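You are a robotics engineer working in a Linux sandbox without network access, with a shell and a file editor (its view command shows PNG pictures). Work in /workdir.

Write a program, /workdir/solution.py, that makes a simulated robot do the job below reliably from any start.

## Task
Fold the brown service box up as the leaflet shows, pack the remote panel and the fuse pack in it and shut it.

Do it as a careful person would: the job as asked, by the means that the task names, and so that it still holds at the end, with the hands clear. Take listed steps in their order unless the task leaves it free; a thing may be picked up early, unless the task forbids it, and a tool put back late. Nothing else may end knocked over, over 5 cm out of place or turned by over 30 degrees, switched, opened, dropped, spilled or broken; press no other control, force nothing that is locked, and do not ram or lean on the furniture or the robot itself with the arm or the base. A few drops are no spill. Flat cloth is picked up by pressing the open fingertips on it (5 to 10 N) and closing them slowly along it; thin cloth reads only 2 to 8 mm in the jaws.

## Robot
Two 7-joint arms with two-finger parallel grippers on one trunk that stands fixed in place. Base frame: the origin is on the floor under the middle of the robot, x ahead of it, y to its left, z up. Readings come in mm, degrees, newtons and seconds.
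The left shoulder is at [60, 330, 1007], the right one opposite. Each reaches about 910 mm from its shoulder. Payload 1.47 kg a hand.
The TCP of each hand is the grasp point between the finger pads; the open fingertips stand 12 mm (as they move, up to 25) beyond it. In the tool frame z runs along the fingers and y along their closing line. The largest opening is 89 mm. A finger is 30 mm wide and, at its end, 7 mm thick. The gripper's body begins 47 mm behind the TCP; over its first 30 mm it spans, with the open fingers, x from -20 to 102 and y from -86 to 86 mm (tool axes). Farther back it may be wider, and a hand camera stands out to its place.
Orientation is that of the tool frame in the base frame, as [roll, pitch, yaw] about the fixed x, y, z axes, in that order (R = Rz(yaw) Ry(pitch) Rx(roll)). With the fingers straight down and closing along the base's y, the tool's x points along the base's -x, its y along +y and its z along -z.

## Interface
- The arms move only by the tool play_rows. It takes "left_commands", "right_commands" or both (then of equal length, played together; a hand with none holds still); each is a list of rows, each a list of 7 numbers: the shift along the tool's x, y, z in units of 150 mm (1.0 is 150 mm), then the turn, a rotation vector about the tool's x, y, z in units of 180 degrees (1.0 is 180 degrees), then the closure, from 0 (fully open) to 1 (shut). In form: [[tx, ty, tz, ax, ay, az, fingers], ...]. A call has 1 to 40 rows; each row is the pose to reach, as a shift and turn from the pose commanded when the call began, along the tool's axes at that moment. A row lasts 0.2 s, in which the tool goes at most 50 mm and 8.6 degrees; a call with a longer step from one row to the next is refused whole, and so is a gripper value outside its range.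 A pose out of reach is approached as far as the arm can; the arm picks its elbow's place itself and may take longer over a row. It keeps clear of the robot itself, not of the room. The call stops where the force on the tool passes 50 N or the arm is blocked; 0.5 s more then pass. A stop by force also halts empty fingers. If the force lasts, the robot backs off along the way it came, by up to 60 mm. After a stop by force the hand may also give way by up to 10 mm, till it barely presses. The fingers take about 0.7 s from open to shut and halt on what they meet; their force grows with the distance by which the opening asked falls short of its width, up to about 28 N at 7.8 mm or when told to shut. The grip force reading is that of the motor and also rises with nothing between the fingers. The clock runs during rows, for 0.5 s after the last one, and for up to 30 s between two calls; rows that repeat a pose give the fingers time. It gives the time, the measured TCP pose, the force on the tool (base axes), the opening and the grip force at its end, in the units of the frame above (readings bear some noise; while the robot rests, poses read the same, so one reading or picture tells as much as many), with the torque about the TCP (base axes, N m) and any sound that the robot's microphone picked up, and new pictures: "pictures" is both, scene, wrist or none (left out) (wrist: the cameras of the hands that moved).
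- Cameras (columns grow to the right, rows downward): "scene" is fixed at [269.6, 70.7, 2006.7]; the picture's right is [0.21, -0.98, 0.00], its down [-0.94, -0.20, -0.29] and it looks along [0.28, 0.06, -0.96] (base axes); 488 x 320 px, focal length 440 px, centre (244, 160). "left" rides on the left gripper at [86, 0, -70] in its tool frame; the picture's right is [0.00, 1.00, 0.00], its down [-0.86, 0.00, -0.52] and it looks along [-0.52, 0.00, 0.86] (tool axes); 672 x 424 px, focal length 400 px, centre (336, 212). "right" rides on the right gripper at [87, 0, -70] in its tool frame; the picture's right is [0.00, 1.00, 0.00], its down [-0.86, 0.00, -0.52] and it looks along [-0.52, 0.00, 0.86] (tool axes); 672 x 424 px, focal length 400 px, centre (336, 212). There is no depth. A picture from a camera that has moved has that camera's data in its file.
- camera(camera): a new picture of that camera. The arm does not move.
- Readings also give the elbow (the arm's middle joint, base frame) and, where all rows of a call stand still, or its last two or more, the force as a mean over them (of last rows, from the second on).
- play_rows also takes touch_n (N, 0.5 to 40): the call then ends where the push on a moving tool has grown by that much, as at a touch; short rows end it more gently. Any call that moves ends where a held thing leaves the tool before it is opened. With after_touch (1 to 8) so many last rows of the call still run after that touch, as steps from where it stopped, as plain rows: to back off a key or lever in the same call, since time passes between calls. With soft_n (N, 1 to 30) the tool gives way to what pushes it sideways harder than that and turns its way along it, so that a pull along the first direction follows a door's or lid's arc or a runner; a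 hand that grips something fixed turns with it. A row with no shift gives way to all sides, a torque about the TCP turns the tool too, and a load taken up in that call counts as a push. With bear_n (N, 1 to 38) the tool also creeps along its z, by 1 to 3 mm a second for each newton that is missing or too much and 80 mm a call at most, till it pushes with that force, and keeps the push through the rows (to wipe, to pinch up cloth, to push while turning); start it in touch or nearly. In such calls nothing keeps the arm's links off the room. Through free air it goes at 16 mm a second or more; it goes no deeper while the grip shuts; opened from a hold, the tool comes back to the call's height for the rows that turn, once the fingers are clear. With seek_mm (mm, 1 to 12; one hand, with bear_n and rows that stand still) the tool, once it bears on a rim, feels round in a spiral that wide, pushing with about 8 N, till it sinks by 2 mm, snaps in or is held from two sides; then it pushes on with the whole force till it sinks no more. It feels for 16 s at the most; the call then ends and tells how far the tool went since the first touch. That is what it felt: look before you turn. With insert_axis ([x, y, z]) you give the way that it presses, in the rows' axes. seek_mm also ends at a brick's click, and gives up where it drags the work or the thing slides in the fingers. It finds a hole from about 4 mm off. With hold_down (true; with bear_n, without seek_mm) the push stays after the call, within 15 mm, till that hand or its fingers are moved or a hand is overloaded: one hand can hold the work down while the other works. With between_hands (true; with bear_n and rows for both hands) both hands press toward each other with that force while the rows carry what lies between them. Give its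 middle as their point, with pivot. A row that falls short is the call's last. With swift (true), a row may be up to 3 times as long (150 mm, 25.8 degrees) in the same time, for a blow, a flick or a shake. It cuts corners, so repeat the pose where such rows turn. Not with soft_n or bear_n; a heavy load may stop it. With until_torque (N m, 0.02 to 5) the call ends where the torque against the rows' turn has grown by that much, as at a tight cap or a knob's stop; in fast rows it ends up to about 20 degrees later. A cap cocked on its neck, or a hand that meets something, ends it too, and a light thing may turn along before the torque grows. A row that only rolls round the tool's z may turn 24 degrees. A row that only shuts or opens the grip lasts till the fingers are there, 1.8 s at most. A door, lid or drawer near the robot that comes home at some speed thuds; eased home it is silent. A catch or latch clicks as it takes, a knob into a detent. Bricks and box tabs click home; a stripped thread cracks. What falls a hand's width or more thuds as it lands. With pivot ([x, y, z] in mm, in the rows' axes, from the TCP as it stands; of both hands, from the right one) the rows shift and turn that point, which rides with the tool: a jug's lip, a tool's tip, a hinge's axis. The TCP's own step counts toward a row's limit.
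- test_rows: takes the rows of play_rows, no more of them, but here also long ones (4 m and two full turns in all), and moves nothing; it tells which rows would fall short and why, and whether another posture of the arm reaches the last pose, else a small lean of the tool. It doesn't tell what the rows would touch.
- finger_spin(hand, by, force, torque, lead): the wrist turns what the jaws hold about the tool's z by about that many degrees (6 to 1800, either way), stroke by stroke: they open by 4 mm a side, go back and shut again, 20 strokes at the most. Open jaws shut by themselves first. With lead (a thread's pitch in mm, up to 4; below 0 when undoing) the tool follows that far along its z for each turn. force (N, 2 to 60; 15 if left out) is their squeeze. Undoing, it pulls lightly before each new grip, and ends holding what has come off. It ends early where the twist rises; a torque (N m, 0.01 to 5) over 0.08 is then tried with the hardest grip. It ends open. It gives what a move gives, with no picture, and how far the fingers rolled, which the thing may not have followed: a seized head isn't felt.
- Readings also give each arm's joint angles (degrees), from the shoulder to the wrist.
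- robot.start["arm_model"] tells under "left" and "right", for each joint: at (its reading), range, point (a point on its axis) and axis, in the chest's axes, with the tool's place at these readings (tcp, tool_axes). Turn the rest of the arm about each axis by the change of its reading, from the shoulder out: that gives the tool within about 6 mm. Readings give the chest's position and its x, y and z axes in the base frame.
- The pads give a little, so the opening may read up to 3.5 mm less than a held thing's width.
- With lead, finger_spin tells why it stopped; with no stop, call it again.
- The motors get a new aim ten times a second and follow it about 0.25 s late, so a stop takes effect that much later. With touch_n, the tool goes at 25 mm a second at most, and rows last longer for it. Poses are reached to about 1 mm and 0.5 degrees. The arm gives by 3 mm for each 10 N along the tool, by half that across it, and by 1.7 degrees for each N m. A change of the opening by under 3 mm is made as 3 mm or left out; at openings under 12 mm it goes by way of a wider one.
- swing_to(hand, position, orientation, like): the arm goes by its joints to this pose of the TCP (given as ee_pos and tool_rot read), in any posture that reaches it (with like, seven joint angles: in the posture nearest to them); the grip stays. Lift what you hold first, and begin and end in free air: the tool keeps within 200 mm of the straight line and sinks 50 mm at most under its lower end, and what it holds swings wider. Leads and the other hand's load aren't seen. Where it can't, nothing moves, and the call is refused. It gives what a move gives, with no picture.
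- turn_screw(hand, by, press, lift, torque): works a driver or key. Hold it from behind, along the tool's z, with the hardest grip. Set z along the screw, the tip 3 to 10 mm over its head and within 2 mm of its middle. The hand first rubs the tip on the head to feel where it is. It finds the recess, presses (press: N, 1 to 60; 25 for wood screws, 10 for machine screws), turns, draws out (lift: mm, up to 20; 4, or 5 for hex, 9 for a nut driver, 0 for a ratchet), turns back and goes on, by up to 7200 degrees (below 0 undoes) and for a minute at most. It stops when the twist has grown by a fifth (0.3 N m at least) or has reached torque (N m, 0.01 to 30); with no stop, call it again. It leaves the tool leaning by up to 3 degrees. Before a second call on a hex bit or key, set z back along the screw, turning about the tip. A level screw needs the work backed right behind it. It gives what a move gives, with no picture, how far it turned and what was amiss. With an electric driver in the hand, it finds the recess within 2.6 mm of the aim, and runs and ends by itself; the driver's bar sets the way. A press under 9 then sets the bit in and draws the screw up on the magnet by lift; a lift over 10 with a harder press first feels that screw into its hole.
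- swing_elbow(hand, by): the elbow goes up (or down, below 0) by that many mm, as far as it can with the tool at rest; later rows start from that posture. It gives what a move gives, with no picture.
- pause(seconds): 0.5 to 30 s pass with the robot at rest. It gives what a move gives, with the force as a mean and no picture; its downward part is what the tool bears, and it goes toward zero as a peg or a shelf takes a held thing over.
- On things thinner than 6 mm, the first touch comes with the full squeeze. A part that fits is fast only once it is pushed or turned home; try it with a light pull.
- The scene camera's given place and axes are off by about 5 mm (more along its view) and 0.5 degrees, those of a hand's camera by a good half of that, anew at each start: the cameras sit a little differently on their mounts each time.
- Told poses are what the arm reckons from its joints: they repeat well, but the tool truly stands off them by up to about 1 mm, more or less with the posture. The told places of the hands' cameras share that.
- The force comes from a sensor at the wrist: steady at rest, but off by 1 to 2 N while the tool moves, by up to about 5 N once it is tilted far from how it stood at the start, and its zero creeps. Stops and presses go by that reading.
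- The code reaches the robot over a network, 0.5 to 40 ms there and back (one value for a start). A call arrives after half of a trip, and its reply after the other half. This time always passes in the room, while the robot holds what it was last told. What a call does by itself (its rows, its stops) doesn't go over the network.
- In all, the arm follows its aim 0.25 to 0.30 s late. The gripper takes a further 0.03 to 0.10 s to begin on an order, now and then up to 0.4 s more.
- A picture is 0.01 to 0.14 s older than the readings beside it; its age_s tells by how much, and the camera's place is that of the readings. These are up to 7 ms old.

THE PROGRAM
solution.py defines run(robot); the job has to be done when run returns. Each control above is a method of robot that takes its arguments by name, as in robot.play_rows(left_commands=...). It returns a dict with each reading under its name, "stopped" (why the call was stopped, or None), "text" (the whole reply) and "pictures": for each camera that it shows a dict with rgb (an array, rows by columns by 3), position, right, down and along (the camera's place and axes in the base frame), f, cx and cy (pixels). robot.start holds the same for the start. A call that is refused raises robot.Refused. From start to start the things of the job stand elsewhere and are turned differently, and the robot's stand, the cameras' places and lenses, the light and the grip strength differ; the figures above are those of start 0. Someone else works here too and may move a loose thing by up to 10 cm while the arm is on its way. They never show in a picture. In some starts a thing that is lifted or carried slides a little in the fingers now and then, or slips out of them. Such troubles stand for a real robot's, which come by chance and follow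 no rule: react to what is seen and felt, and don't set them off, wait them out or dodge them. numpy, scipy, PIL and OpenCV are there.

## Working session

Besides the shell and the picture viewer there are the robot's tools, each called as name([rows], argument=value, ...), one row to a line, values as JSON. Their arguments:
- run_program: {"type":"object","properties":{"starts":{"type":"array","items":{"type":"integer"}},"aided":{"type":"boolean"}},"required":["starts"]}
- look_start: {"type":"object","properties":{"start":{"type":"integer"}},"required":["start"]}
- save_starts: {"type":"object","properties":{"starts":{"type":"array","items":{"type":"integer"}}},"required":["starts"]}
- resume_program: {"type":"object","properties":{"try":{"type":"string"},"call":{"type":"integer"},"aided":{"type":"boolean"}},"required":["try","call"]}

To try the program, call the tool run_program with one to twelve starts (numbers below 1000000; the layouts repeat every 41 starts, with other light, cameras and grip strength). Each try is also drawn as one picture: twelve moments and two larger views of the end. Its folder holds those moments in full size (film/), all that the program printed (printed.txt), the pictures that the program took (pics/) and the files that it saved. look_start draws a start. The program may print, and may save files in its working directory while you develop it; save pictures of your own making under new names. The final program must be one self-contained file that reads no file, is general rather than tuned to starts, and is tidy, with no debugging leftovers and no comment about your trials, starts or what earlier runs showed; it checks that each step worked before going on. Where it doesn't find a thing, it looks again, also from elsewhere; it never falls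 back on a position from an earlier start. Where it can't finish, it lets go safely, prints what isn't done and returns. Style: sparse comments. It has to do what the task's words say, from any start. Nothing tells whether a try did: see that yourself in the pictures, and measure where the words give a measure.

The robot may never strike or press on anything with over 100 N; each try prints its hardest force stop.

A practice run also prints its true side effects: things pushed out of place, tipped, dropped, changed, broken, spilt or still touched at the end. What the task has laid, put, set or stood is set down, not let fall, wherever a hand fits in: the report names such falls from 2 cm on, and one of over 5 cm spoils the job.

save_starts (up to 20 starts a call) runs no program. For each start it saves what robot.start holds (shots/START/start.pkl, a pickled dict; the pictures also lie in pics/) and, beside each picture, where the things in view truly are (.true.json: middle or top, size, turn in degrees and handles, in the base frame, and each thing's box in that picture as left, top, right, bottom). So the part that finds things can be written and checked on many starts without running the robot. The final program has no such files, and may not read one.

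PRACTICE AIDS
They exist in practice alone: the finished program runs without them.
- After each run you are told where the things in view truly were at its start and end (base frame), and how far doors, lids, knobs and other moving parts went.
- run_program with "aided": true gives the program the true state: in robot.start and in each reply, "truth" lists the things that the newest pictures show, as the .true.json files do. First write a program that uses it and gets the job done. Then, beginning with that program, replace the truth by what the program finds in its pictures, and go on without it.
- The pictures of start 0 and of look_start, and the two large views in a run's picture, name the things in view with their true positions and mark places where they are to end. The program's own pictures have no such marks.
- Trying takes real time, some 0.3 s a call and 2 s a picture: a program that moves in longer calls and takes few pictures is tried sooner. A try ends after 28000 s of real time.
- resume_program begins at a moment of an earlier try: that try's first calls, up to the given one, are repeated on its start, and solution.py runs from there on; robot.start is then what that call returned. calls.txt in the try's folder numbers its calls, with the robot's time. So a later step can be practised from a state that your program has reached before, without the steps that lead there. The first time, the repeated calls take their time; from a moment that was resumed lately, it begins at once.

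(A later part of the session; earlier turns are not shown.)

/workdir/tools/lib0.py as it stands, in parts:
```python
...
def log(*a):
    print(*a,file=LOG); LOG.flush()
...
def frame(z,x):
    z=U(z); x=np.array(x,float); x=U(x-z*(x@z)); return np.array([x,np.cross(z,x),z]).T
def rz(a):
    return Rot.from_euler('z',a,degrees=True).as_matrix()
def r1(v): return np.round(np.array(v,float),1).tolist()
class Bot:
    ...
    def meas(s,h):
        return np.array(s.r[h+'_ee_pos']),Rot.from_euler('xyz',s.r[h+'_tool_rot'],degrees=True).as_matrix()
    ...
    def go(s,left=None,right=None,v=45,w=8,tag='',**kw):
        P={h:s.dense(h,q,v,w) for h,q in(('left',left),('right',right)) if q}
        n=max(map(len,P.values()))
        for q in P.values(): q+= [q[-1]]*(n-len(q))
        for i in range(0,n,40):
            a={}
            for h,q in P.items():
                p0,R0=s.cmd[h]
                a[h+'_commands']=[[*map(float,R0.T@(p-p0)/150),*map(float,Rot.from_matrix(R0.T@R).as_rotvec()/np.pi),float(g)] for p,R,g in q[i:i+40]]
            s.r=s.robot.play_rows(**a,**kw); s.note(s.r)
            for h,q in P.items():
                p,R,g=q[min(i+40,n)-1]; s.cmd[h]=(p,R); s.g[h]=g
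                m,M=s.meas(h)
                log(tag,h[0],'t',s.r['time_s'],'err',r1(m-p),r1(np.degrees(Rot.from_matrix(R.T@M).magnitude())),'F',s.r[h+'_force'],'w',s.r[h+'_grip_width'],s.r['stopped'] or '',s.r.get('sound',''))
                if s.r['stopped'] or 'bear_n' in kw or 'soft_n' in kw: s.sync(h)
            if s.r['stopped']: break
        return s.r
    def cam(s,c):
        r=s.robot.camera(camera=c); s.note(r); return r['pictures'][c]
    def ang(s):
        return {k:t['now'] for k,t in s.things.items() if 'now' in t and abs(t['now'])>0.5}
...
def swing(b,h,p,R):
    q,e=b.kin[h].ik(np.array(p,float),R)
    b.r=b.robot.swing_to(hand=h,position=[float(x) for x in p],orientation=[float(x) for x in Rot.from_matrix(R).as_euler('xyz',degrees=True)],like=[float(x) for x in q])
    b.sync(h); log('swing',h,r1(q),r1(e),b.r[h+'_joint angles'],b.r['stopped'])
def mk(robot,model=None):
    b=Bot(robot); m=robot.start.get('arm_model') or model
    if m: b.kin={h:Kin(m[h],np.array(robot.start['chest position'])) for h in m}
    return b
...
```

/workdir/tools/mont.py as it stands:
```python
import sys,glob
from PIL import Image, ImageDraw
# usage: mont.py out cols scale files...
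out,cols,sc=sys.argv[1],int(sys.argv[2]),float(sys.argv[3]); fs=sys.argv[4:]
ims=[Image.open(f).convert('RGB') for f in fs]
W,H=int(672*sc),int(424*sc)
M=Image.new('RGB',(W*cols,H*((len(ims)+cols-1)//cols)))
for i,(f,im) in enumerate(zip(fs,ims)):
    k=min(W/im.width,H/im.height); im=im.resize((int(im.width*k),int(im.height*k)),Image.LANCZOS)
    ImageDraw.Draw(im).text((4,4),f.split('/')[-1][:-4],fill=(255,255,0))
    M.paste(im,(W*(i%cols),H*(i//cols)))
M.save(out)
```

```bash
cd /workdir; cat > tools/last <<'EOF'
#!/bin/bash
ls -d /workdir/runs/* | sort | tail -${1:-1} | head -1
EOF
chmod +x tools/last; R=$(tools/last); grep -v "^ r t" $R/log.txt | cut -c1-220; python3 tools/mont.py /tmp/a.png 3 .8 $(ls $R/pics/*.png | tail -3)
```

```text
swing right [8.4, -8.1, -4.2, 128.7, -0.7, 59.4, 4.6] 0.0 [8.9, -8.1, -4.8, 128.7, -0.6, 59.5, 4.6] None
swing left [5.2, -8.3, -5.0, 128.9, -0.8, 59.4, 0.7] 0.0 [6.8, -8.3, -6.4, 128.9, -1.2, 59.3, 1.0] None
TOUCH 1 0.0 [521.6, -300.1, 764.1] [-0.1, 0.0, 0.6] [8.0, 19.2, -4.1, 130.3, 2.2, 30.5, 2.3]
TOUCH 0.9 5.6 [519.9, -299.9, 764.9] [-0.1, -0.3, 0.2] [7.8, 18.7, -3.9, 131.0, 2.5, 30.0, 1.9]
TOUCH 0.75 21.6 [519.6, -300.6, 765.1] [-0.1, 0.2, 0.3] [7.6, 18.9, -3.9, 130.4, 2.7, 31.1, 1.7]
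TOUCH 0.5 44.8 [520.6, -299.8, 763.5] [0.0, -0.1, 0.2] [7.8, 19.1, -3.9, 130.8, 2.5, 29.9, 2.0]
TOUCH 0.25 66.8 [519.0, -299.9, 759.5] [0.0, -0.3, 0.4] [8.0, 19.6, -4.0, 130.7, 2.2, 29.8, 2.4]
TOUCH 0 88.7 [520.5, -300.3, 752.4] [-0.4, -0.1, 0.2] [7.2, 20.8, -3.4, 130.5, 3.3, 28.8, 1.1]
pre l t 40.8 err [0.0, 0.5, 0.2] 0.2 F [-1.4, -1.7, 0.9] w 0.0  
pre r t 40.8 err [-29.7, -62.5, 3.4] 14.6 F [-0.2, -0.3, 0.0] w 0.0  
[4.7, 28.3, -0.8, 115.4, 45.6, 46.6, -35.0] [32.3, 71.0, -6.5, 21.5, 6.2, 87.7, 109.3]
hold l t 42.6 err [1.0, -7.1, -11.1] 0.2 F [-9.2, 6.6, 20.5] w 0.0  
time_s: 42.6
left_ee_pos: [565.1, 197.6, 764.3]
left_tool_rot: [149.1, 0.0, -3.8]
left_force: [-9.2, 6.6, 20.5]
left_mean force: [-6.08, 2.7, 11.95]
left_still pressing with: 20
left_ft_torque: [0.24, -0.03, 0.03]
left_grip_width: 0.0
left_grip_force: 22.7
left_joint angles: [5.1, 29.9, 0.0, 115.1, 46.7, 44.8, -35.5]
left_elbow: [250.9, 313.3, 1235.1]
right_ee_pos: [671.8, 39.6, 869.2]
right_tool_rot: [179.9, 0.0, -79.3]
right_force: [0.1, -0.2, -0.2]
right_mean force: [-0.08, -0.14, -0.18]
right_ft_torque: [0.02, 0.01, 0.0]
right_grip_width: 0.0
right_grip_force: 20.7
right_joint angles: [32.
table r t 46.6 err [-30.2, -62.5, 7.3] 14.6 F [-0.1, 0.0, 0.3] w 0.0 stopped in row 11 (right hand): the force on the tool changed by as much as was asked; the commanded pose now lies on the row's line, as far along as t
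[119.28394355 -84.48497387  27.3       ]
edge r t 52.5 err [-25.2, -55.6, -0.8] 12.6 F [0.2, -0.1, -0.1] w 0.0  
[108.75025126 -77.20202621  27.3       ]
arc r t 55.4 err [-25.3, -60.3, -0.6] 12.6 F [0.0, -0.3, -0.1] w 0.0  
{} [-7.7, 5.2, 21.3] [560.0, 130.0, 741.0]
arc r t 56.6 err [-25.5, -60.5, -1.4] 12.6 F [0.0, -0.1, -0.1] w 0.0  
{} [-7.6, 5.2, 21.2] [560.0, 130.0, 741.0]
arc r t 57.8 err [-25.4, -60.7, -0.8] 12.6 F [0.0, -0.3, -0.5] w 0.0  
{} [-7.3, 5.0, 21.3] [561.0, 130.0, 741.0]
arc r t 58.9 err [-24.9, -60.6, -0.5] 12.6 F [0.1, -0.2, -0.2] w 0.0  
{} [-7.1, 4.7, 21.1] [561.0, 130.0, 741.0]
arc r t 61.3 err [-25.5, -62.0, -1.9] 12.6 F [0.1, -0.4, -0.1] w 0.0  
{} [-6.5, 4.3, 20.9] [561.0, 130.0, 741.0]
arc r t 62.9 err [-24.6, -62.0, -1.7] 12.6 F [0.0, -0.1, -0.1] w 0.0  
{} [-6.2, 4.1, 20.7] [561.0, 130.0, 741.0]
arc r t 64.4 err [-25.2, -64.5, -1.9] 12.6 F [0.4, -0.1, 0.1] w 0.0  
{} [-6.0, 4.0, 20.5] [561.0, 129.0, 741.0]
```

```bash
cd /workdir; grep -h "stopped in" runs/007_start38/log.txt | head -1 | cut -c60-600
cat > /tmp/e.py <<'EOF'
def run(robot):
    b=mk(robot)
    t=b.things['brown service box']; O=np.array([*t['centre'][:2],740.]); B=rz(t['yaw'])
    swing(b,'right',[480,-200,950],frame(D,[1,0,0]))
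    swing(b,'left',[480,250,950],frame(D,[1,0,0]))
    TIP=25
    def P(x,y,z,R): return (O+B@np.array([x,y,z],float)-R[:,2]*TIP,R,1)
    H=B@frame([0,-.5,-1],[-1,0,0]); W=B@frame(D,[0,-1,0])
    b.go(right=[P(0,60,100,H),P(0,60,10,H)],left=[P(-145,-20,100,W)],tag='pre')
    b.go(right=[P(0,60,-2,H)],v=1.5,touch_n=3,tag='hold')
    p,R=b.cmd['right']; b.go(right=[(p+[0,0,-5.5],R,1)]*3,tag='hold')
    log(b.r['left_joint angles'],b.r['right_joint angles'])
    b.go(left=[P(-145,-20,6,W)]); b.go(left=[P(-145,-20,-5,W)],v=1,touch_n=2,tag='table')
    p=B.T@(b.meas('left')[0]-O); log(p); z0=p[2]-TIP+.8
    b.go(left=[P(-145,-20,z0,W)])
    b.go(left=[P(-130,-20,z0,W)],v=.7,touch_n=4,tag='edge')
    p=B.T@(b.meas('left')[0]-O); log(p); x0=p[0]
    b.cam('scene')
    for a in (0,5,10,15,20,30,40,50):
        a=np.radians(a)
        b.go(left=[P(x0+49.5*(1-np.cos(a))+1.,-20,z0+49.5*np.sin(a),W)],v=2,tag='arc')
        log(b.ang(),b.r['right_force'],b.things['brown service box']['centre'])
    b.cam('scene');b.cam('right');b.cam('left')
EOF
sed -i "s/s.r\['stopped'\] or '',/(s.r['stopped'] or '')[:45],/" tools/lib0.py
cat tools/lib0.py /tmp/e.py > solution.py
```

```text
0 stopped in row 8 (right hand): the force on the tool changed by as much as was asked; the commanded pose now lies on the row's line, as far along as the tool got 
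```

run_program(starts=[36], aided=true)

```text
start 36: the program ran to its end; ended at 33 s after 21 calls; force stops 0; side effects: service box is still touched; picture: runs/008_start36/film.png
truly, at the start (base frame, mm): brown service box middle [452.0, 127.0, 741.0], turned 177.0 degrees; remote panel middle [647.0, -295.0, 751.0], turned -159.0 degrees; brown service box inside top [452.0, 125.0, 743.0], turned 177.0 degrees; fuse pack middle [499.0, -296.0, 752.0], turned -73.0 degrees; brown service box lid flap middle [437.0, -176.0, 741.0], turned to 0.0 degrees (shut 90.0, open 0.0); brown service box front wall middle [457.0, 233.0, 741.0], turned to -0.0 degrees (shut 90.0, open 0.0); brown service box right side middle [346.0, 132.0, 741.0], turned to -0.0 degrees (shut 90.0, open 0.0); brown service box wall top middle [459.0, 261.0, 741.0], turned to -0.0 degrees (shut 90.0, open 0.0); brown service box left side middle [558.0, 122.0, 741.0], turned to -0.0 degrees (shut 90.0, open 0.0); brown service box right front ear middle [351.0, 240.0, 741.0], turned to -0.0 degrees (shut 90.0, open 0.0); brown service box back wall middle [447.0, 21.0, 741.0], turned to -0.0 degrees (shut 90.0, open 0.0); brown service box inner wall middle [460.0, 289.0, 741.0], turned to 0.0 degrees (shut 90.0, open 0.0); brown service box left front ear middle [563.0, 229.0, 741.0], turned to -0.0 degrees (shut 90.0, open 0.0); brown service box right back ear middle [341.0, 27.0, 741.0], turned to 0.0 degrees (shut 90.0, open 0.0); brown service box left lid wing middle [537.0, -88.0, 741.0], turned to 0.0 degrees (shut 90.0, open 0.0); brown service box left back ear middle [553.0, 16.0, 741.0], turned to 0.0 degrees (shut 90.0, open 0.0)
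truly, at the end (base frame, mm): brown service box middle [452.0, 127.0, 741.0], turned 177.0 degrees; brown service box inside top [452.0, 125.0, 743.0], turned 177.0 degrees; brown service box back wall middle [447.0, 21.0, 741.0], turned to 0.0 degrees (shut 90.0, open 0.0); brown service box left side middle [558.0, 122.0, 741.0], turned to -0.0 degrees (shut 90.0, open 0.0); brown service box left front ear middle [563.0, 229.0, 742.0], turned to 0.0 degrees (shut 90.0, open 0.0); brown service box left back ear middle [553.0, 16.0, 742.0], turned to 0.0 degrees (shut 90.0, open 0.0); brown service box right back ear middle [341.0, 27.0, 742.0], turned to 0.0 degrees (shut 90.0, open 0.0); brown service box right side middle [346.0, 132.0, 742.0], turned to 0.0 degrees (shut 90.0, open 0.0); brown service box lid middle [442.0, -80.0, 741.0], turned to -0.0 degrees (shut 90.0, open 0.0); brown service box front wall middle [457.0, 233.0, 741.0], turned to -0.0 degrees (shut 90.0, open 0.0); brown service box left lid wing middle [538.0, -88.0, 741.0], turned to 0.0 degrees (shut 90.0, open 0.0); brown service box right lid wing middle [346.0, -78.0, 741.0], turned to 0.0 degrees (shut 90.0, open 0.0); brown service box wall top middle [459.0, 261.0, 741.0], turned to 0.0 degrees (shut 90.0, open 0.0); brown service box inner wall middle [460.0, 289.0, 741.0], turned to 0.0 degrees (shut 90.0, open 0.0); brown service box right front ear middle [351.0, 240.0, 742.0], turned to -0.0 degrees (shut 90.0, open 0.0); box leaflet middle [804.0, 130.0, 873.0], turned -102.0 degrees
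truly, parts that move: brown service box lid flap turns from 90 (shut) to 0 (open) degrees: 0 at the start, 0 to 0 on the way, 0 at the end; brown service box front wall turns from 90 (shut) to 0 (open) degrees: -0 at the start, -0 to -0 on the way, -0 at the end; brown service box right side turns from 90 (shut) to 0 (open) degrees: -0 at the start, -0 to -0 on the way, 0 at the end; brown service box wall top turns from 90 (shut) to 0 (open) degrees: -0 at the start, -0 to -0 on the way, 0 at the end; brown service box left side turns from 90 (shut) to 0 (open) degrees: -0 at the start, -0 to -0 on the way, -0 at the end; brown service box right front ear turns from 90 (shut) to 0 (open) degrees: -0 at the start, -0 to -0 on the way, -0 at the end; brown service box back wall turns from 90 (shut) to 0 (open) degrees: -0 at the start, -0 to -0 on the way, 0 at the end; brown service box inner wall turns from 90 (shut) to 0 (open) degrees: 0 at the start, 0 to 0 on the way, 0 at the end
```

```bash
cd /workdir; R=$(tools/last); cut -c1-220 $R/log.txt; python3 tools/mont.py /tmp/a.png 3 .8 $(ls $R/pics/*.png | tail -3)
```

```text
swing right [19.1, -4.6, -1.8, 124.9, -0.2, 59.6, 17.3] 0.0 [23.3, -4.4, -6.1, 124.8, -0.3, 59.9, 17.4] None
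swing left [13.8, -6.9, -2.9, 127.4, -0.4, 59.5, 11.1] 0.0 [13.5, -6.8, -2.7, 127.4, -0.2, 59.5, 10.9] None
pre l t 10.8 err [0.6, -0.2, 0.7] 0.4 F [-0.1, -0.2, 0.2] w 0.0  
pre r t 10.8 err [1.4, -0.5, -0.5] 0.4 F [0.1, -0.1, 0.3] w 0.0  
hold r t 12.6 err [1.0, 0.3, 6.0] 0.4 F [0.4, 0.1, 0.7] w 0.0 stopped in row 6 (right hand): the force on t 
hold r t 13.8 err [0.0, 0.0, 4.7] 0.2 F [-3.0, -1.7, 9.1] w 0.0  
[22.9, 25.0, -3.9, 101.0, 1.7, 53.8, 105.5] [25.9, 27.9, 17.9, 123.8, 46.2, 14.8, 0.1]
 l t 14.9 err [1.1, 0.1, 0.6] 0.3 F [0.2, -0.5, 0.6] w 0.0  
table l t 17.4 err [1.2, 0.0, 4.1] 0.3 F [-0.1, 0.0, 0.6] w 0.0 stopped in row 10 (left hand): the force on t 
[-146.14957575  -20.0763918    24.1       ]
 l t 18.2 err [-0.3, 0.5, 0.5] 0.3 F [0.2, -0.1, 0.1] w 0.0  
edge l t 22.7 err [3.9, 0.1, 1.9] 0.1 F [-1.5, 0.0, 3.2] w 0.0 stopped in row 20 (left hand): the force on t 
[-133.91919307  -20.33665971   26.8       ]
arc l t 23.7 err [0.9, 0.2, 1.5] 0.2 F [-2.5, 1.2, 8.1] w 0.0  
{} [0.2, 0.1, 0.8] [452.0, 127.0, 742.0]
arc l t 24.8 err [0.3, -0.0, -2.0] 0.2 F [0.4, 0.0, 1.2] w 0.0  
{} [0.0, -0.3, 0.6] [452.0, 127.0, 742.0]
arc l t 26.0 err [0.7, -0.2, -2.1] 0.2 F [0.0, -0.2, 0.2] w 0.0  
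{} [-0.2, -0.3, 0.8] [452.0, 127.0, 742.0]
arc l t 27.2 err [0.3, 0.4, -1.9] 0.2 F [0.0, -0.3, 0.4] w 0.0  
{} [-0.1, -0.3, 0.8] [452.0, 127.0, 742.0]
arc l t 28.3 err [0.5, 0.3, -1.8] 0.2 F [0.0, -0.2, 0.3] w 0.0  
{} [0.1, 0.0, 0.7] [452.0, 127.0, 741.0]
arc l t 29.9 err [-0.1, 0.0, -2.2] 0.2 F [0.1, 0.1, 0.3] w 0.0  
{} [0.0, -0.1, 0.8] [452.0, 127.0, 741.0]
arc l t 31.4 err [0.7, -0.6, -1.2] 0.2 F [-0.2, -0.2, 0.1] w 0.0  
{} [-0.1, -0.1, 0.9] [452.0, 127.0, 741.0]
arc l t 33.0 err [0.1, 0.1, -1.9] 0.2 F [0.0, 0.0, 0.1] w 0.0  
{} [0.1, -0.2, 0.6] [452.0, 127.0, 741.0]
```

```bash
cd /workdir; cat > /tmp/e.py <<'EOF'
def run(robot):
    b=mk(robot)
    swing(b,'right',[480,-150,1000],frame(D,[0,1,0]))
    swing(b,'left',[480,250,1000],frame(D,[0,-1,0]))
    L=frame([0,-.856,-.517],[0,0,1]);
    L=frame([0,-.856,.517],[0,.5,1])
    b.go(left=[([480,100,1000],L,0)])
    tip=np.array([480,-100,1010.])
    for R,g,dy in ((frame([0,1,-.3],[1,0,0]),1,0),):
        pass
    cam=b.meas('left')[0]+b.meas('left')[1]@[86,0,-70]; log(cam)
    for R,g,off in ((frame(D,[0,-1,0]),1,230),(frame(D,[1,0,0]),1,230),(frame(D,[1,0,0]),0,230)):
        b.go(right=[(cam+[0,-off,-30],R,g)]*3)
        b.cam('left')
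    for R,g,off in ((frame([0,.5,-1],[0,-1,0]),1,130),(frame([0,.5,-1],[1,0,0]),1,130)):
        b.go(right=[(cam+[0,-off-50,25],R,g),(cam+[0,-off,25],R,g)])
        b.cam('left')
EOF
cat tools/lib0.py /tmp/e.py > solution.py
```

```text
(no output)
```

run_program(starts=[0])

```text
start 0: the program ran to its end; ended at 28 s after 13 calls; force stops 0; side effects: none; picture: runs/009_start0/film.png
truly, at the start (base frame, mm): brown service box middle [672.0, 291.0, 741.0], turned -3.0 degrees; remote panel middle [628.0, -204.0, 751.0], turned -92.0 degrees; brown service box inside top [672.0, 293.0, 743.0], turned -3.0 degrees; fuse pack middle [709.0, -59.0, 752.0], turned 168.0 degrees
truly, at the end (base frame, mm): brown service box middle [672.0, 291.0, 741.0], turned -3.0 degrees; remote panel middle [628.0, -204.0, 751.0], turned -92.0 degrees; brown service box inside top [672.0, 293.0, 743.0], turned -3.0 degrees; fuse pack middle [709.0, -59.0, 752.0], turned 168.0 degrees; brown service box left front ear middle [561.0, 189.0, 741.0], turned to -0.0 degrees (shut 90.0, open 0.0); brown service box inner wall middle [664.0, 129.0, 741.0], turned to 0.0 degrees (shut 90.0, open 0.0); brown service box wall top middle [666.0, 157.0, 741.0], turned to -0.0 degrees (shut 90.0, open 0.0); brown service box front wall middle [667.0, 185.0, 741.0], turned to -0.0 degrees (shut 90.0, open 0.0); brown service box left side middle [566.0, 296.0, 741.0], turned to -0.0 degrees (shut 90.0, open 0.0); brown service box right front ear middle [773.0, 178.0, 741.0], turned to -0.0 degrees (shut 90.0, open 0.0); brown service box left back ear middle [572.0, 402.0, 741.0], turned to 0.0 degrees (shut 90.0, open 0.0); brown service box right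 side middle [778.0, 286.0, 741.0], turned to -0.0 degrees (shut 90.0, open 0.0); brown service box back wall middle [678.0, 397.0, 741.0], turned to -0.0 degrees (shut 90.0, open 0.0)
truly, parts that move: brown service box inner wall turns from 90 (shut) to 0 (open) degrees: 0 at the start, 0 to 0 on the way, 0 at the end; brown service box left front ear turns from 90 (shut) to 0 (open) degrees: -0 at the start, -0 to -0 on the way, -0 at the end; brown service box wall top turns from 90 (shut) to 0 (open) degrees: -0 at the start, -0 to -0 on the way, -0 at the end; brown service box left side turns from 90 (shut) to 0 (open) degrees: -0 at the start, -0 to -0 on the way, -0 at the end; brown service box left back ear turns from 90 (shut) to 0 (open) degrees: 0 at the start, 0 to 0 on the way, 0 at the end; brown service box front wall turns from 90 (shut) to 0 (open) degrees: -0 at the start, -0 to -0 on the way, -0 at the end; brown service box back wall turns from 90 (shut) to 0 (open) degrees: -0 at the start, -0 to -0 on the way, -0 at the end; brown service box left lid wing turns from 90 (shut) to 0 (open) degrees: 0 at the start, 0 to 0 on the way, 0 at the end
```

```bash
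cd /workdir; R=$(tools/last); cut -c1-220 $R/log.txt; python3 tools/mont.py /tmp/a.png 3 1 $(ls $R/pics/*.png | tail -5)
```

```text
swing right [25.3, -3.5, -2.0, 115.4, -0.1, 68.1, -66.7] 0.0 [20.2, -3.3, 3.0, 115.1, 0.2, 68.4, -67.0] None
swing left [17.1, -9.2, -6.0, 121.4, -1.0, 67.8, -78.4] 0.0 [13.2, -9.1, -2.1, 121.3, -0.6, 67.9, -78.8] None
 l t 13.6 err [1.0, 1.1, 0.5] 0.5 F [0.2, 1.4, -1.2] w 88.9  
[ 480.33605408  205.58739303 1037.6206664 ]
 r t 19.4 err [0.5, -8.7, -0.9] 12.9 F [-0.4, 0.4, -0.2] w 0.0  
 r t 20.1 err [-0.4, -9.3, -1.4] 102.9 F [0.0, 0.0, -0.3] w 0.0  
 r t 21.9 err [-0.4, -9.3, -1.3] 102.9 F [0.0, 0.0, -0.3] w 88.9  
 r t 25.2 err [96.7, -131.4, -0.4] 102.8 F [-0.2, 0.2, -0.6] w 0.0  
 r t 28.2 err [51.1, -121.7, -0.9] 107.5 F [0.0, 0.1, 0.4] w 0.0  
```

View /tmp/a.png

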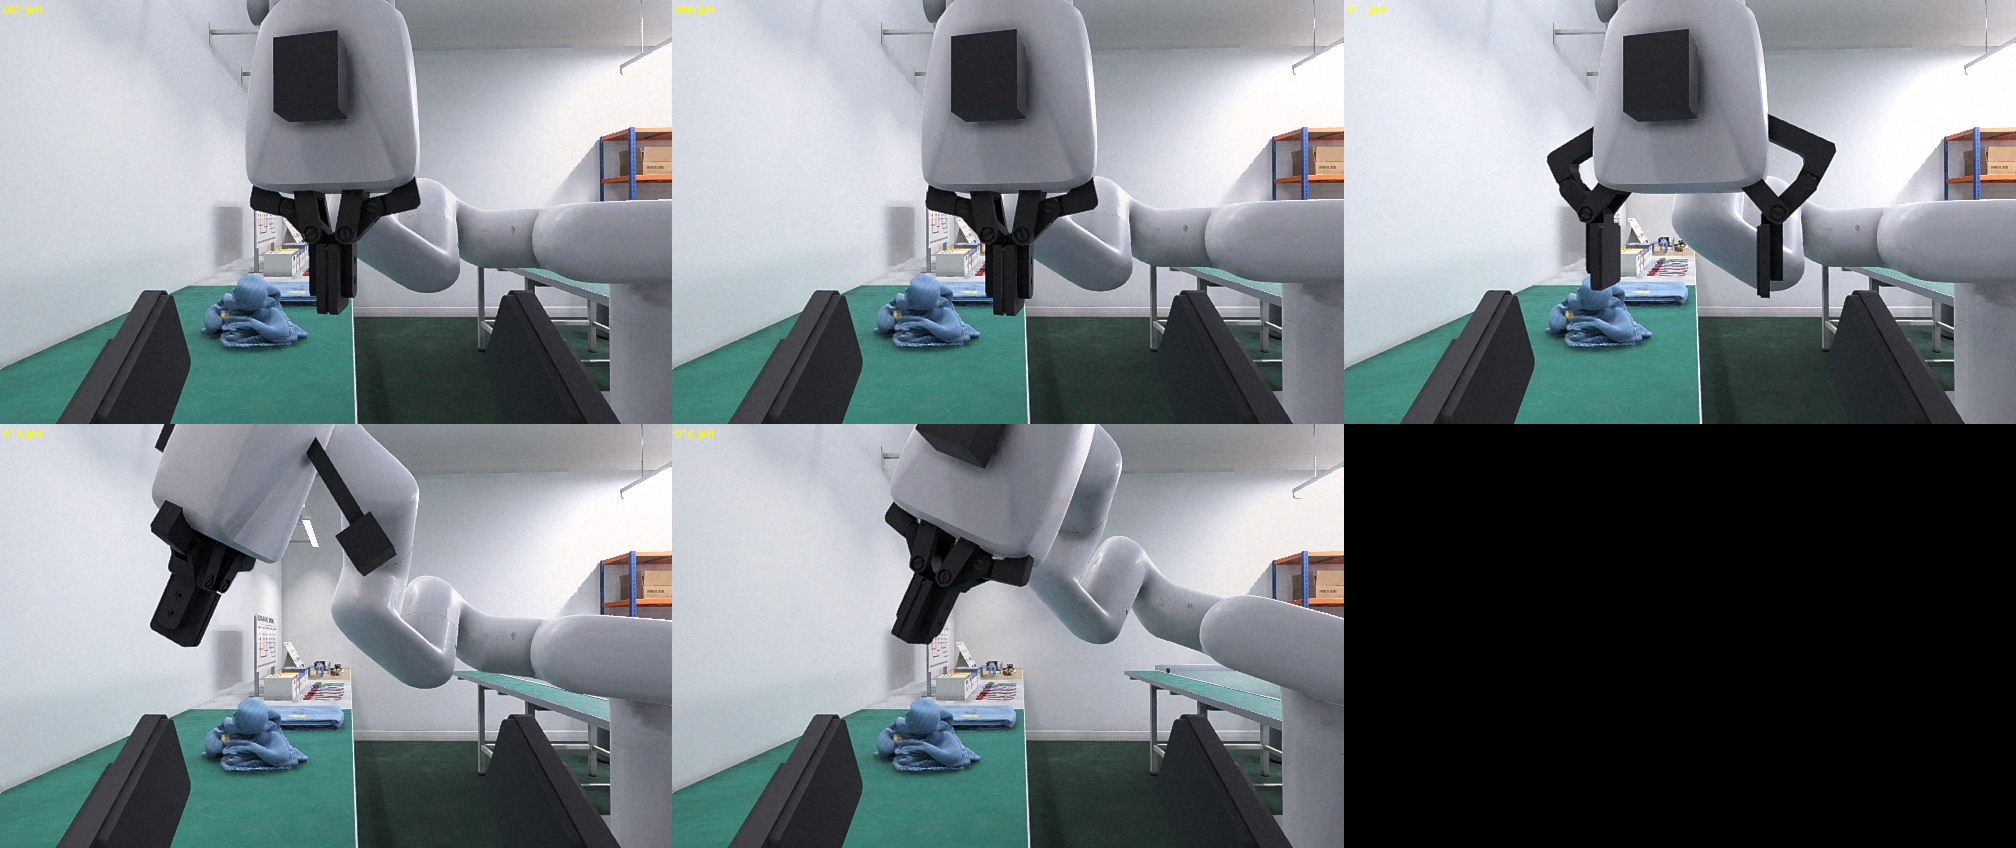

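```bash
cd /workdir; R=$(tools/last); python3 -c "
from PIL import Image
import numpy as np,glob
f=sorted(glob.glob('$R/pics/*left.png'))[-5:]
def c(i,b,s):
    im=Image.open(f[i]).convert('RGB').crop(b); im=im.resize((im.width*s,im.height*s),Image.BICUBIC)
    return Image.fromarray((255*(np.array(im)/255.)**.45).astype('u1'))
M=Image.new('RGB',(1800,660))
M.paste(c(2,(395,200,465,310),6),(0,0)); M.paste(c(3,(135,120,235,230),6),(420,0)); M.paste(c(0,(60,280,200,424),4),(1020,0)); M.save('/tmp/a.png')"
```

```text
(no output)
```

View /tmp/a.png

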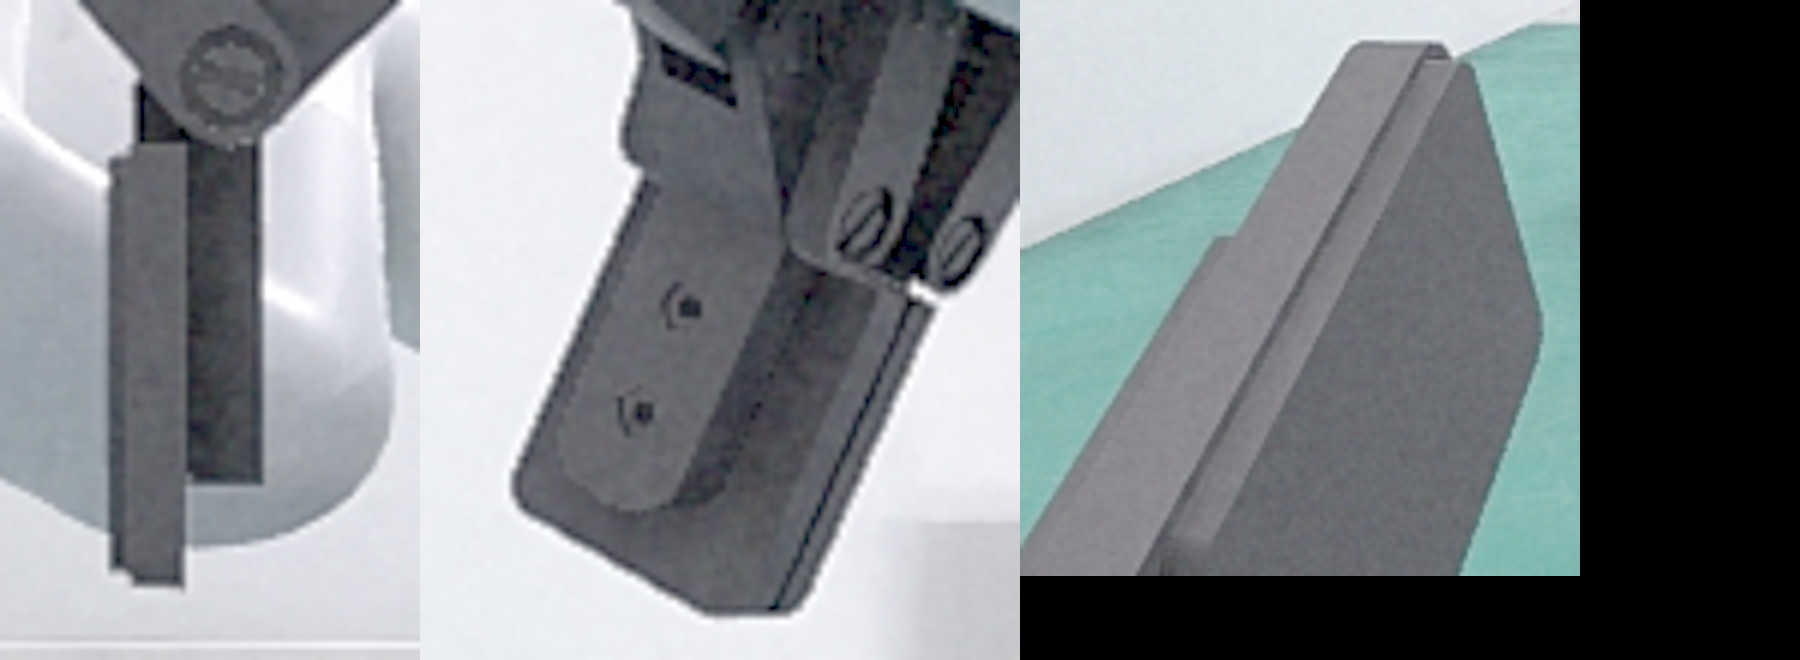

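```bash
cd /workdir
cat > /tmp/e.py <<'EOF'
def run(robot):
    b=mk(robot)
    t=b.things['brown service box']; O=np.array([*t['centre'][:2],740.]); B=rz(t['yaw'])
    swing(b,'right',[480,-200,950],frame(D,[1,0,0]))
    swing(b,'left',[480,250,950],frame(D,[1,0,0]))
    def P(x,y,z,R): return (O+B@np.array([x,y,z],float)-R[:,2]*25,R,1)
    H=B@frame([0,-.5,-1],[-1,0,0]); W=B@frame([.12,0,-1],[0,-1,0])
    sg=np.sign(W[:,1]@B[:,0]); off=np.array([0,-sg*22,23.5])
    def Q(x,y,z,R=W): return (O+B@np.array([x,y,z],float)-R@off,R,.5)
    def at(): p,R=b.meas('left'); return B.T@(p+R@off-O)
    b.go(right=[P(0,60,100,H),P(0,60,10,H)],left=[Q(-140,-20,100)],tag='pre')
    b.go(right=[(*b.cmd['right'],1)]*6,bear_n=15,hold_down=True,tag='hold')
    b.go(left=[Q(-140,-20,5)]); b.go(left=[Q(-140,-20,-5)],v=1,touch_n=2,tag='table')
    p=at(); log(p); z0=p[2]
    b.go(left=[Q(-125,-20,z0+.3)],v=.7,touch_n=4,tag='edge')
    p=at(); log(p); x0=p[0]
    b.cam('scene')
    for a in (0,5,10,15,20,30,40,50,60,75,90):
        a=np.radians(a)
        b.go(left=[Q(x0+49.5*(1-np.cos(a))+1.5,-20,z0+45*np.sin(a))],v=2,tag='arc')
        log(r1(at()),b.ang(),b.r['right_force'],b.things['brown service box']['centre'])
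    b.cam('scene');b.cam('right');b.cam('left')
    for k in range(3):
        b.go(left=[Q(-145,-20,60)]*6,v=10,tag='off');log(b.ang())
EOF
cat tools/lib0.py /tmp/e.py > solution.py
```

```text
(no output)
```

run_program(starts=[36], aided=true)

```text
start 36: the program ran to its end; ended at 42 s after 25 calls; force stops 0; side effects: service box is still touched; picture: runs/010_start36/film.png
truly, at the start (base frame, mm): brown service box middle [452.0, 127.0, 741.0], turned 177.0 degrees; remote panel middle [647.0, -295.0, 751.0], turned -159.0 degrees; brown service box inside top [452.0, 125.0, 743.0], turned 177.0 degrees; fuse pack middle [499.0, -296.0, 752.0], turned -73.0 degrees; brown service box lid flap middle [437.0, -176.0, 741.0], turned to 0.0 degrees (shut 90.0, open 0.0); brown service box front wall middle [457.0, 233.0, 741.0], turned to -0.0 degrees (shut 90.0, open 0.0); brown service box right side middle [346.0, 132.0, 741.0], turned to -0.0 degrees (shut 90.0, open 0.0); brown service box wall top middle [459.0, 261.0, 741.0], turned to -0.0 degrees (shut 90.0, open 0.0); brown service box left side middle [558.0, 122.0, 741.0], turned to -0.0 degrees (shut 90.0, open 0.0); brown service box right front ear middle [351.0, 240.0, 741.0], turned to -0.0 degrees (shut 90.0, open 0.0); brown service box back wall middle [447.0, 21.0, 741.0], turned to -0.0 degrees (shut 90.0, open 0.0); brown service box inner wall middle [460.0, 289.0, 741.0], turned to 0.0 degrees (shut 90.0, open 0.0); brown service box left front ear middle [563.0, 229.0, 741.0], turned to -0.0 degrees (shut 90.0, open 0.0); brown service box right back ear middle [341.0, 27.0, 741.0], turned to 0.0 degrees (shut 90.0, open 0.0); brown service box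 left lid wing middle [537.0, -88.0, 741.0], turned to 0.0 degrees (shut 90.0, open 0.0); brown service box left back ear middle [553.0, 16.0, 741.0], turned to 0.0 degrees (shut 90.0, open 0.0)
truly, at the end (base frame, mm): brown service box middle [453.0, 129.0, 741.0], turned 177.0 degrees; remote panel middle [647.0, -295.0, 751.0], turned -159.0 degrees; brown service box inside top [453.0, 128.0, 743.0], turned 177.0 degrees; brown service box back wall middle [448.0, 23.0, 741.0], turned to 0.0 degrees (shut 90.0, open 0.0); brown service box left side middle [559.0, 125.0, 742.0], turned to 0.1 degrees (shut 90.0, open 0.0); brown service box left back ear middle [554.0, 19.0, 742.0], turned to 0.0 degrees (shut 90.0, open 0.0); brown service box right back ear middle [342.0, 28.0, 742.0], turned to 0.0 degrees (shut 90.0, open 0.0); brown service box left front ear middle [563.0, 232.0, 742.0], turned to -0.0 degrees (shut 90.0, open 0.0); brown service box right side middle [347.0, 134.0, 742.0], turned to 0.0 degrees (shut 90.0, open 0.0); brown service box lid middle [443.0, -78.0, 742.0], turned to -0.0 degrees (shut 90.0, open 0.0); brown service box front wall middle [458.0, 236.0, 742.0], turned to -0.0 degrees (shut 90.0, open 0.0); brown service box left lid wing middle [539.0, -85.0, 742.0], turned to 0.0 degrees (shut 90.0, open 0.0); brown service box right lid wing middle [347.0, -77.0, 742.0], turned to 0.0 degrees (shut 90.0, open 0.0); brown service box wall top middle [459.0, 263.0, 742.0], turned to -0.0 degrees (shut 90.0, open 0.0); brown service box right front ear middle [352.0, 241.0, 742.0], turned to -0.0 degrees (shut 90.0, open 0.0); brown service box inner wall middle [460.0, 291.0, 742.0], turned to -0.0 degrees (shut 90.0, open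 0.0)
truly, parts that move: brown service box lid flap turns from 90 (shut) to 0 (open) degrees: 0 at the start, 0 to 0 on the way, 0 at the end; brown service box front wall turns from 90 (shut) to 0 (open) degrees: -0 at the start, -0 to -0 on the way, -0 at the end; brown service box right side turns from 90 (shut) to 0 (open) degrees: -0 at the start, -0 to -0 on the way, 0 at the end; brown service box wall top turns from 90 (shut) to 0 (open) degrees: -0 at the start, -0 to -0 on the way, -0 at the end; brown service box left side turns from 90 (shut) to 0 (open) degrees: -0 at the start, -0 to 3.6 on the way, 0.1 at the end; brown service box right front ear turns from 90 (shut) to 0 (open) degrees: -0 at the start, -0 to -0 on the way, -0 at the end; brown service box back wall turns from 90 (shut) to 0 (open) degrees: -0 at the start, -0 to -0 on the way, 0 at the end; brown service box inner wall turns from 90 (shut) to 0 (open) degrees: 0 at the start, 0 to 0 on the way, -0 at the end
```

```bash
cd /workdir; R=$(tools/last); cut -c1-220 $R/log.txt; python3 tools/mont.py /tmp/a.png 3 .8 $(ls $R/pics/*.png | tail -3)
```

```text
swing right [19.1, -4.6, -1.8, 124.9, -0.2, 59.6, 17.3] 0.0 [23.3, -4.4, -6.1, 124.8, -0.3, 59.9, 17.4] None
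swing left [13.8, -6.9, -2.9, 127.4, -0.4, 59.5, 11.1] 0.0 [13.5, -6.8, -2.7, 127.4, -0.2, 59.5, 10.9] None
pre l t 10.7 err [0.5, -0.0, 0.0] 0.3 F [0.0, 0.5, 0.2] w 44.4  
pre r t 10.7 err [0.9, -0.4, -0.3] 0.6 F [0.1, 0.0, 0.2] w 0.0  
hold r t 12.5 err [2.9, 5.5, -7.0] 0.7 F [-3.4, -6.9, 13.4] w 0.0  
 l t 13.6 err [0.2, 0.2, 0.3] 0.3 F [-0.1, -0.3, -0.1] w 44.4  
table l t 15.6 err [-0.1, -0.0, 5.7] 0.3 F [-0.1, -0.2, 0.4] w 44.4 stopped in row 7 (left hand): the force on th 
[-139.92956607  -20.00772744    0.79389135]
edge l t 20.2 err [4.4, -0.0, 0.2] 0.3 F [2.4, -0.2, 0.1] w 44.8 stopped in row 20 (left hand): the force on t 
[-129.59213475  -20.20525723    1.36059069]
arc l t 21.0 err [1.5, 0.2, 0.2] 0.2 F [2.8, 0.7, 0.9] w 44.8  
[-129.6, -20.3, 1.0] {} [-2.5, -5.4, 12.8] [452.0, 128.0, 741.0]
arc l t 22.0 err [1.0, 0.4, -0.8] 0.2 F [3.3, 0.5, -0.9] w 45.2  
[-128.9, -20.4, 4.0] {'left side': 3.6} [-2.4, -5.3, 12.7] [452.0, 128.0, 741.0]
arc l t 23.1 err [-1.0, -0.6, -0.4] 0.3 F [0.1, -0.3, 0.2] w 44.4  
[-126.3, -19.3, 8.2] {} [-2.4, -5.2, 12.5] [452.0, 128.0, 741.0]
arc l t 24.0 err [-0.2, 0.5, -0.5] 0.3 F [-0.1, -0.1, 0.0] w 44.4  
[-126.1, -20.4, 11.9] {} [-4.0, -6.2, 14.8] [452.0, 128.0, 741.0]
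arc l t 25.0 err [-0.3, -0.1, -0.6] 0.3 F [-0.2, 0.0, 0.1] w 44.4  
[-124.8, -19.8, 15.5] {} [-2.1, -5.0, 12.6] [452.0, 128.0, 741.0]
arc l t 26.4 err [-0.0, -0.1, -0.3] 0.3 F [0.3, -0.3, -0.2] w 44.4  
[-121.4, -19.8, 22.9] {} [-2.4, -5.4, 14.0] [452.0, 128.0, 741.0]
arc l t 27.9 err [-0.1, -0.5, -0.3] 0.3 F [0.1, -0.2, 0.1] w 44.4  
[-116.4, -19.4, 29.4] {} [-2.5, -5.2, 14.1] [452.0, 129.0, 741.0]
arc l t 29.5 err [0.4, -0.3, 0.3] 0.3 F [-0.1, 0.0, 0.2] w 44.4  
[-110.8, -19.6, 35.5] {} [-2.3, -5.0, 13.9] [452.0, 129.0, 741.0]
arc l t 31.1 err [0.1, 0.0, -0.0] 0.3 F [-0.1, -0.1, 0.2] w 44.4  
[-103.3, -20.0, 39.7] {} [-2.2, -4.8, 13.8] [452.0, 129.0, 741.0]
arc l t 33.0 err [0.1, -0.1, 0.4] 0.2 F [0.0, 0.0, 0.3] w 44.4  
[-91.5, -19.8, 44.6] {} [-2.7, -4.1, 13.8] [453.0, 129.0, 741.0]
arc l t 35.0 err [-0.4, 0.1, -0.2] 0.3 F [0.2, -0.4, 0.5] w 44.4  
[-78.1, -20.0, 45.5] {} [-2.5, -4.1, 13.7] [453.0, 129.0, 741.0]
off l t 38.0 err [-0.3, 0.1, -0.2] 0.3 F [-0.1, -0.1, 0.3] w 44.4  
{}
off l t 39.8 err [-0.3, 0.1, -0.2] 0.3 F [-0.1, -0.1, 0.3] w 44.4  
{}
off l t 41.5 err [-0.3, 0.1, -0.2] 0.3 F [0.0, -0.1, 0.3] w 44.4  
{}
```

```bash
cd /workdir; python3 - <<'EOF'
s=open('/tmp/e.py').read()
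s=s.replace("bear_n=15,hold_down=True,","bear_n=22,hold_down=True,insert_axis=list(map(float,H.T@D)),")
s=s.replace("x0+49.5*(1-np.cos(a))+1.5,-20,z0+45*np.sin(a)","x0+49.5*(1-np.cos(a))+5.5,-20,z0+42*np.sin(a)")
open('/tmp/e.py','w').write(s)
EOF
cat tools/lib0.py /tmp/e.py > solution.py
```

```text
(no output)
```

resume_program(try="010_start36", call=0, aided=true)

```text
refused: call: 1 to 25 in that try
```

```bash
cd /workdir; R=$(tools/last); cut -c1-220 $R/log.txt | tail -n +5
```

```text
hold r t 12.5 err [2.9, 5.5, -7.0] 0.7 F [-3.4, -6.9, 13.4] w 0.0  
 l t 13.6 err [0.2, 0.2, 0.3] 0.3 F [-0.1, -0.3, -0.1] w 44.4  
table l t 15.6 err [-0.1, -0.0, 5.7] 0.3 F [-0.1, -0.2, 0.4] w 44.4 stopped in row 7 (left hand): the force on th 
[-139.92956607  -20.00772744    0.79389135]
edge l t 20.2 err [4.4, -0.0, 0.2] 0.3 F [2.4, -0.2, 0.1] w 44.8 stopped in row 20 (left hand): the force on t 
[-129.59213475  -20.20525723    1.36059069]
arc l t 21.0 err [1.5, 0.2, 0.2] 0.2 F [2.8, 0.7, 0.9] w 44.8  
[-129.6, -20.3, 1.0] {} [-2.5, -5.4, 12.8] [452.0, 128.0, 741.0]
arc l t 22.0 err [1.0, 0.4, -0.8] 0.2 F [3.3, 0.5, -0.9] w 45.2  
[-128.9, -20.4, 4.0] {'left side': 3.6} [-2.4, -5.3, 12.7] [452.0, 128.0, 741.0]
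arc l t 23.1 err [-1.0, -0.6, -0.4] 0.3 F [0.1, -0.3, 0.2] w 44.4  
[-126.3, -19.3, 8.2] {} [-2.4, -5.2, 12.5] [452.0, 128.0, 741.0]
arc l t 24.0 err [-0.2, 0.5, -0.5] 0.3 F [-0.1, -0.1, 0.0] w 44.4  
[-126.1, -20.4, 11.9] {} [-4.0, -6.2, 14.8] [452.0, 128.0, 741.0]
arc l t 25.0 err [-0.3, -0.1, -0.6] 0.3 F [-0.2, 0.0, 0.1] w 44.4  
[-124.8, -19.8, 15.5] {} [-2.1, -5.0, 12.6] [452.0, 128.0, 741.0]
arc l t 26.4 err [-0.0, -0.1, -0.3] 0.3 F [0.3, -0.3, -0.2] w 44.4  
[-121.4, -19.8, 22.9] {} [-2.4, -5.4, 14.0] [452.0, 128.0, 741.0]
arc l t 27.9 err [-0.1, -0.5, -0.3] 0.3 F [0.1, -0.2, 0.1] w 44.4  
[-116.4, -19.4, 29.4] {} [-2.5, -5.2, 14.1] [452.0, 129.0, 741.0]
arc l t 29.5 err [0.4, -0.3, 0.3] 0.3 F [-0.1, 0.0, 0.2] w 44.4  
[-110.8, -19.6, 35.5] {} [-2.3, -5.0, 13.9] [452.0, 129.0, 741.0]
arc l t 31.1 err [0.1, 0.0, -0.0] 0.3 F [-0.1, -0.1, 0.2] w 44.4  
[-103.3, -20.0, 39.7] {} [-2.2, -4.8, 13.8] [452.0, 129.0, 741.0]
arc l t 33.0 err [0.1, -0.1, 0.4] 0.2 F [0.0, 0.0, 0.3] w 44.4  
[-91.5, -19.8, 44.6] {} [-2.7, -4.1, 13.8] [453.0, 129.0, 741.0]
arc l t 35.0 err [-0.4, 0.1, -0.2] 0.3 F [0.2, -0.4, 0.5] w 44.4  
[-78.1, -20.0, 45.5] {} [-2.5, -4.1, 13.7] [453.0, 129.0, 741.0]
off l t 38.0 err [-0.3, 0.1, -0.2] 0.3 F [-0.1, -0.1, 0.3] w 44.4  
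{}
off l t 39.8 err [-0.3, 0.1, -0.2] 0.3 F [-0.1, -0.1, 0.3] w 44.4  
{}
off l t 41.5 err [-0.3, 0.1, -0.2] 0.3 F [0.0, -0.1, 0.3] w 44.4  
{}
```

run_program(starts=[36], aided=true)

```text
start 36: the program ran to its end; ended at 42 s after 25 calls; force stops 0; side effects: service box is still touched; picture: runs/011_start36/film.png
truly, at the start (base frame, mm): brown service box middle [452.0, 127.0, 741.0], turned 177.0 degrees; remote panel middle [647.0, -295.0, 751.0], turned -159.0 degrees; brown service box inside top [452.0, 125.0, 743.0], turned 177.0 degrees; fuse pack middle [499.0, -296.0, 752.0], turned -73.0 degrees; brown service box lid flap middle [437.0, -176.0, 741.0], turned to 0.0 degrees (shut 90.0, open 0.0); brown service box front wall middle [457.0, 233.0, 741.0], turned to -0.0 degrees (shut 90.0, open 0.0); brown service box right side middle [346.0, 132.0, 741.0], turned to -0.0 degrees (shut 90.0, open 0.0); brown service box wall top middle [459.0, 261.0, 741.0], turned to -0.0 degrees (shut 90.0, open 0.0); brown service box left side middle [558.0, 122.0, 741.0], turned to -0.0 degrees (shut 90.0, open 0.0); brown service box right front ear middle [351.0, 240.0, 741.0], turned to -0.0 degrees (shut 90.0, open 0.0); brown service box back wall middle [447.0, 21.0, 741.0], turned to -0.0 degrees (shut 90.0, open 0.0); brown service box inner wall middle [460.0, 289.0, 741.0], turned to 0.0 degrees (shut 90.0, open 0.0); brown service box left front ear middle [563.0, 229.0, 741.0], turned to -0.0 degrees (shut 90.0, open 0.0); brown service box right back ear middle [341.0, 27.0, 741.0], turned to 0.0 degrees (shut 90.0, open 0.0); brown service box left lid wing middle [537.0, -88.0, 741.0], turned to 0.0 degrees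 (shut 90.0, open 0.0); brown service box left back ear middle [553.0, 16.0, 741.0], turned to 0.0 degrees (shut 90.0, open 0.0)
truly, at the end (base frame, mm): brown service box middle [454.0, 129.0, 741.0], turned 177.0 degrees; remote panel middle [647.0, -295.0, 751.0], turned -159.0 degrees; brown service box inside top [454.0, 127.0, 743.0], turned 177.0 degrees; brown service box back wall middle [449.0, 23.0, 741.0], turned to 0.0 degrees (shut 90.0, open 0.0); brown service box left side middle [560.0, 124.0, 742.0], turned to 0.0 degrees (shut 90.0, open 0.0); brown service box right back ear middle [343.0, 28.0, 742.0], turned to 0.0 degrees (shut 90.0, open 0.0); brown service box left back ear middle [555.0, 19.0, 742.0], turned to 0.0 degrees (shut 90.0, open 0.0); brown service box left front ear middle [564.0, 232.0, 742.0], turned to 0.0 degrees (shut 90.0, open 0.0); brown service box right side middle [348.0, 134.0, 742.0], turned to 0.0 degrees (shut 90.0, open 0.0); brown service box lid middle [445.0, -78.0, 741.0], turned to -0.0 degrees (shut 90.0, open 0.0); brown service box right lid wing middle [349.0, -77.0, 741.0], turned to 0.0 degrees (shut 90.0, open 0.0); brown service box left lid wing middle [540.0, -85.0, 741.0], turned to 0.0 degrees (shut 90.0, open 0.0); brown service box front wall middle [459.0, 235.0, 742.0], turned to -0.0 degrees (shut 90.0, open 0.0); brown service box wall top middle [460.0, 263.0, 742.0], turned to -0.0 degrees (shut 90.0, open 0.0); brown service box right front ear middle [353.0, 241.0, 742.0], turned to -0.0 degrees (shut 90.0, open 0.0); brown service box inner wall middle [461.0, 291.0, 742.0], turned to 0.0 degrees (shut 90.0, open 0.0)
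truly, parts that move: brown service box lid flap turns from 90 (shut) to 0 (open) degrees: 0 at the start, 0 to 0 on the way, 0 at the end; brown service box front wall turns from 90 (shut) to 0 (open) degrees: -0 at the start, -0 to -0 on the way, -0 at the end; brown service box right side turns from 90 (shut) to 0 (open) degrees: -0 at the start, -0 to -0 on the way, 0 at the end; brown service box wall top turns from 90 (shut) to 0 (open) degrees: -0 at the start, -0 to -0 on the way, -0 at the end; brown service box left side turns from 90 (shut) to 0 (open) degrees: -0 at the start, -0 to -0 on the way, 0 at the end; brown service box right front ear turns from 90 (shut) to 0 (open) degrees: -0 at the start, -0 to -0 on the way, -0 at the end; brown service box back wall turns from 90 (shut) to 0 (open) degrees: -0 at the start, -0 to -0 on the way, 0 at the end; brown service box inner wall turns from 90 (shut) to 0 (open) degrees: 0 at the start, 0 to 0 on the way, 0 at the end
```

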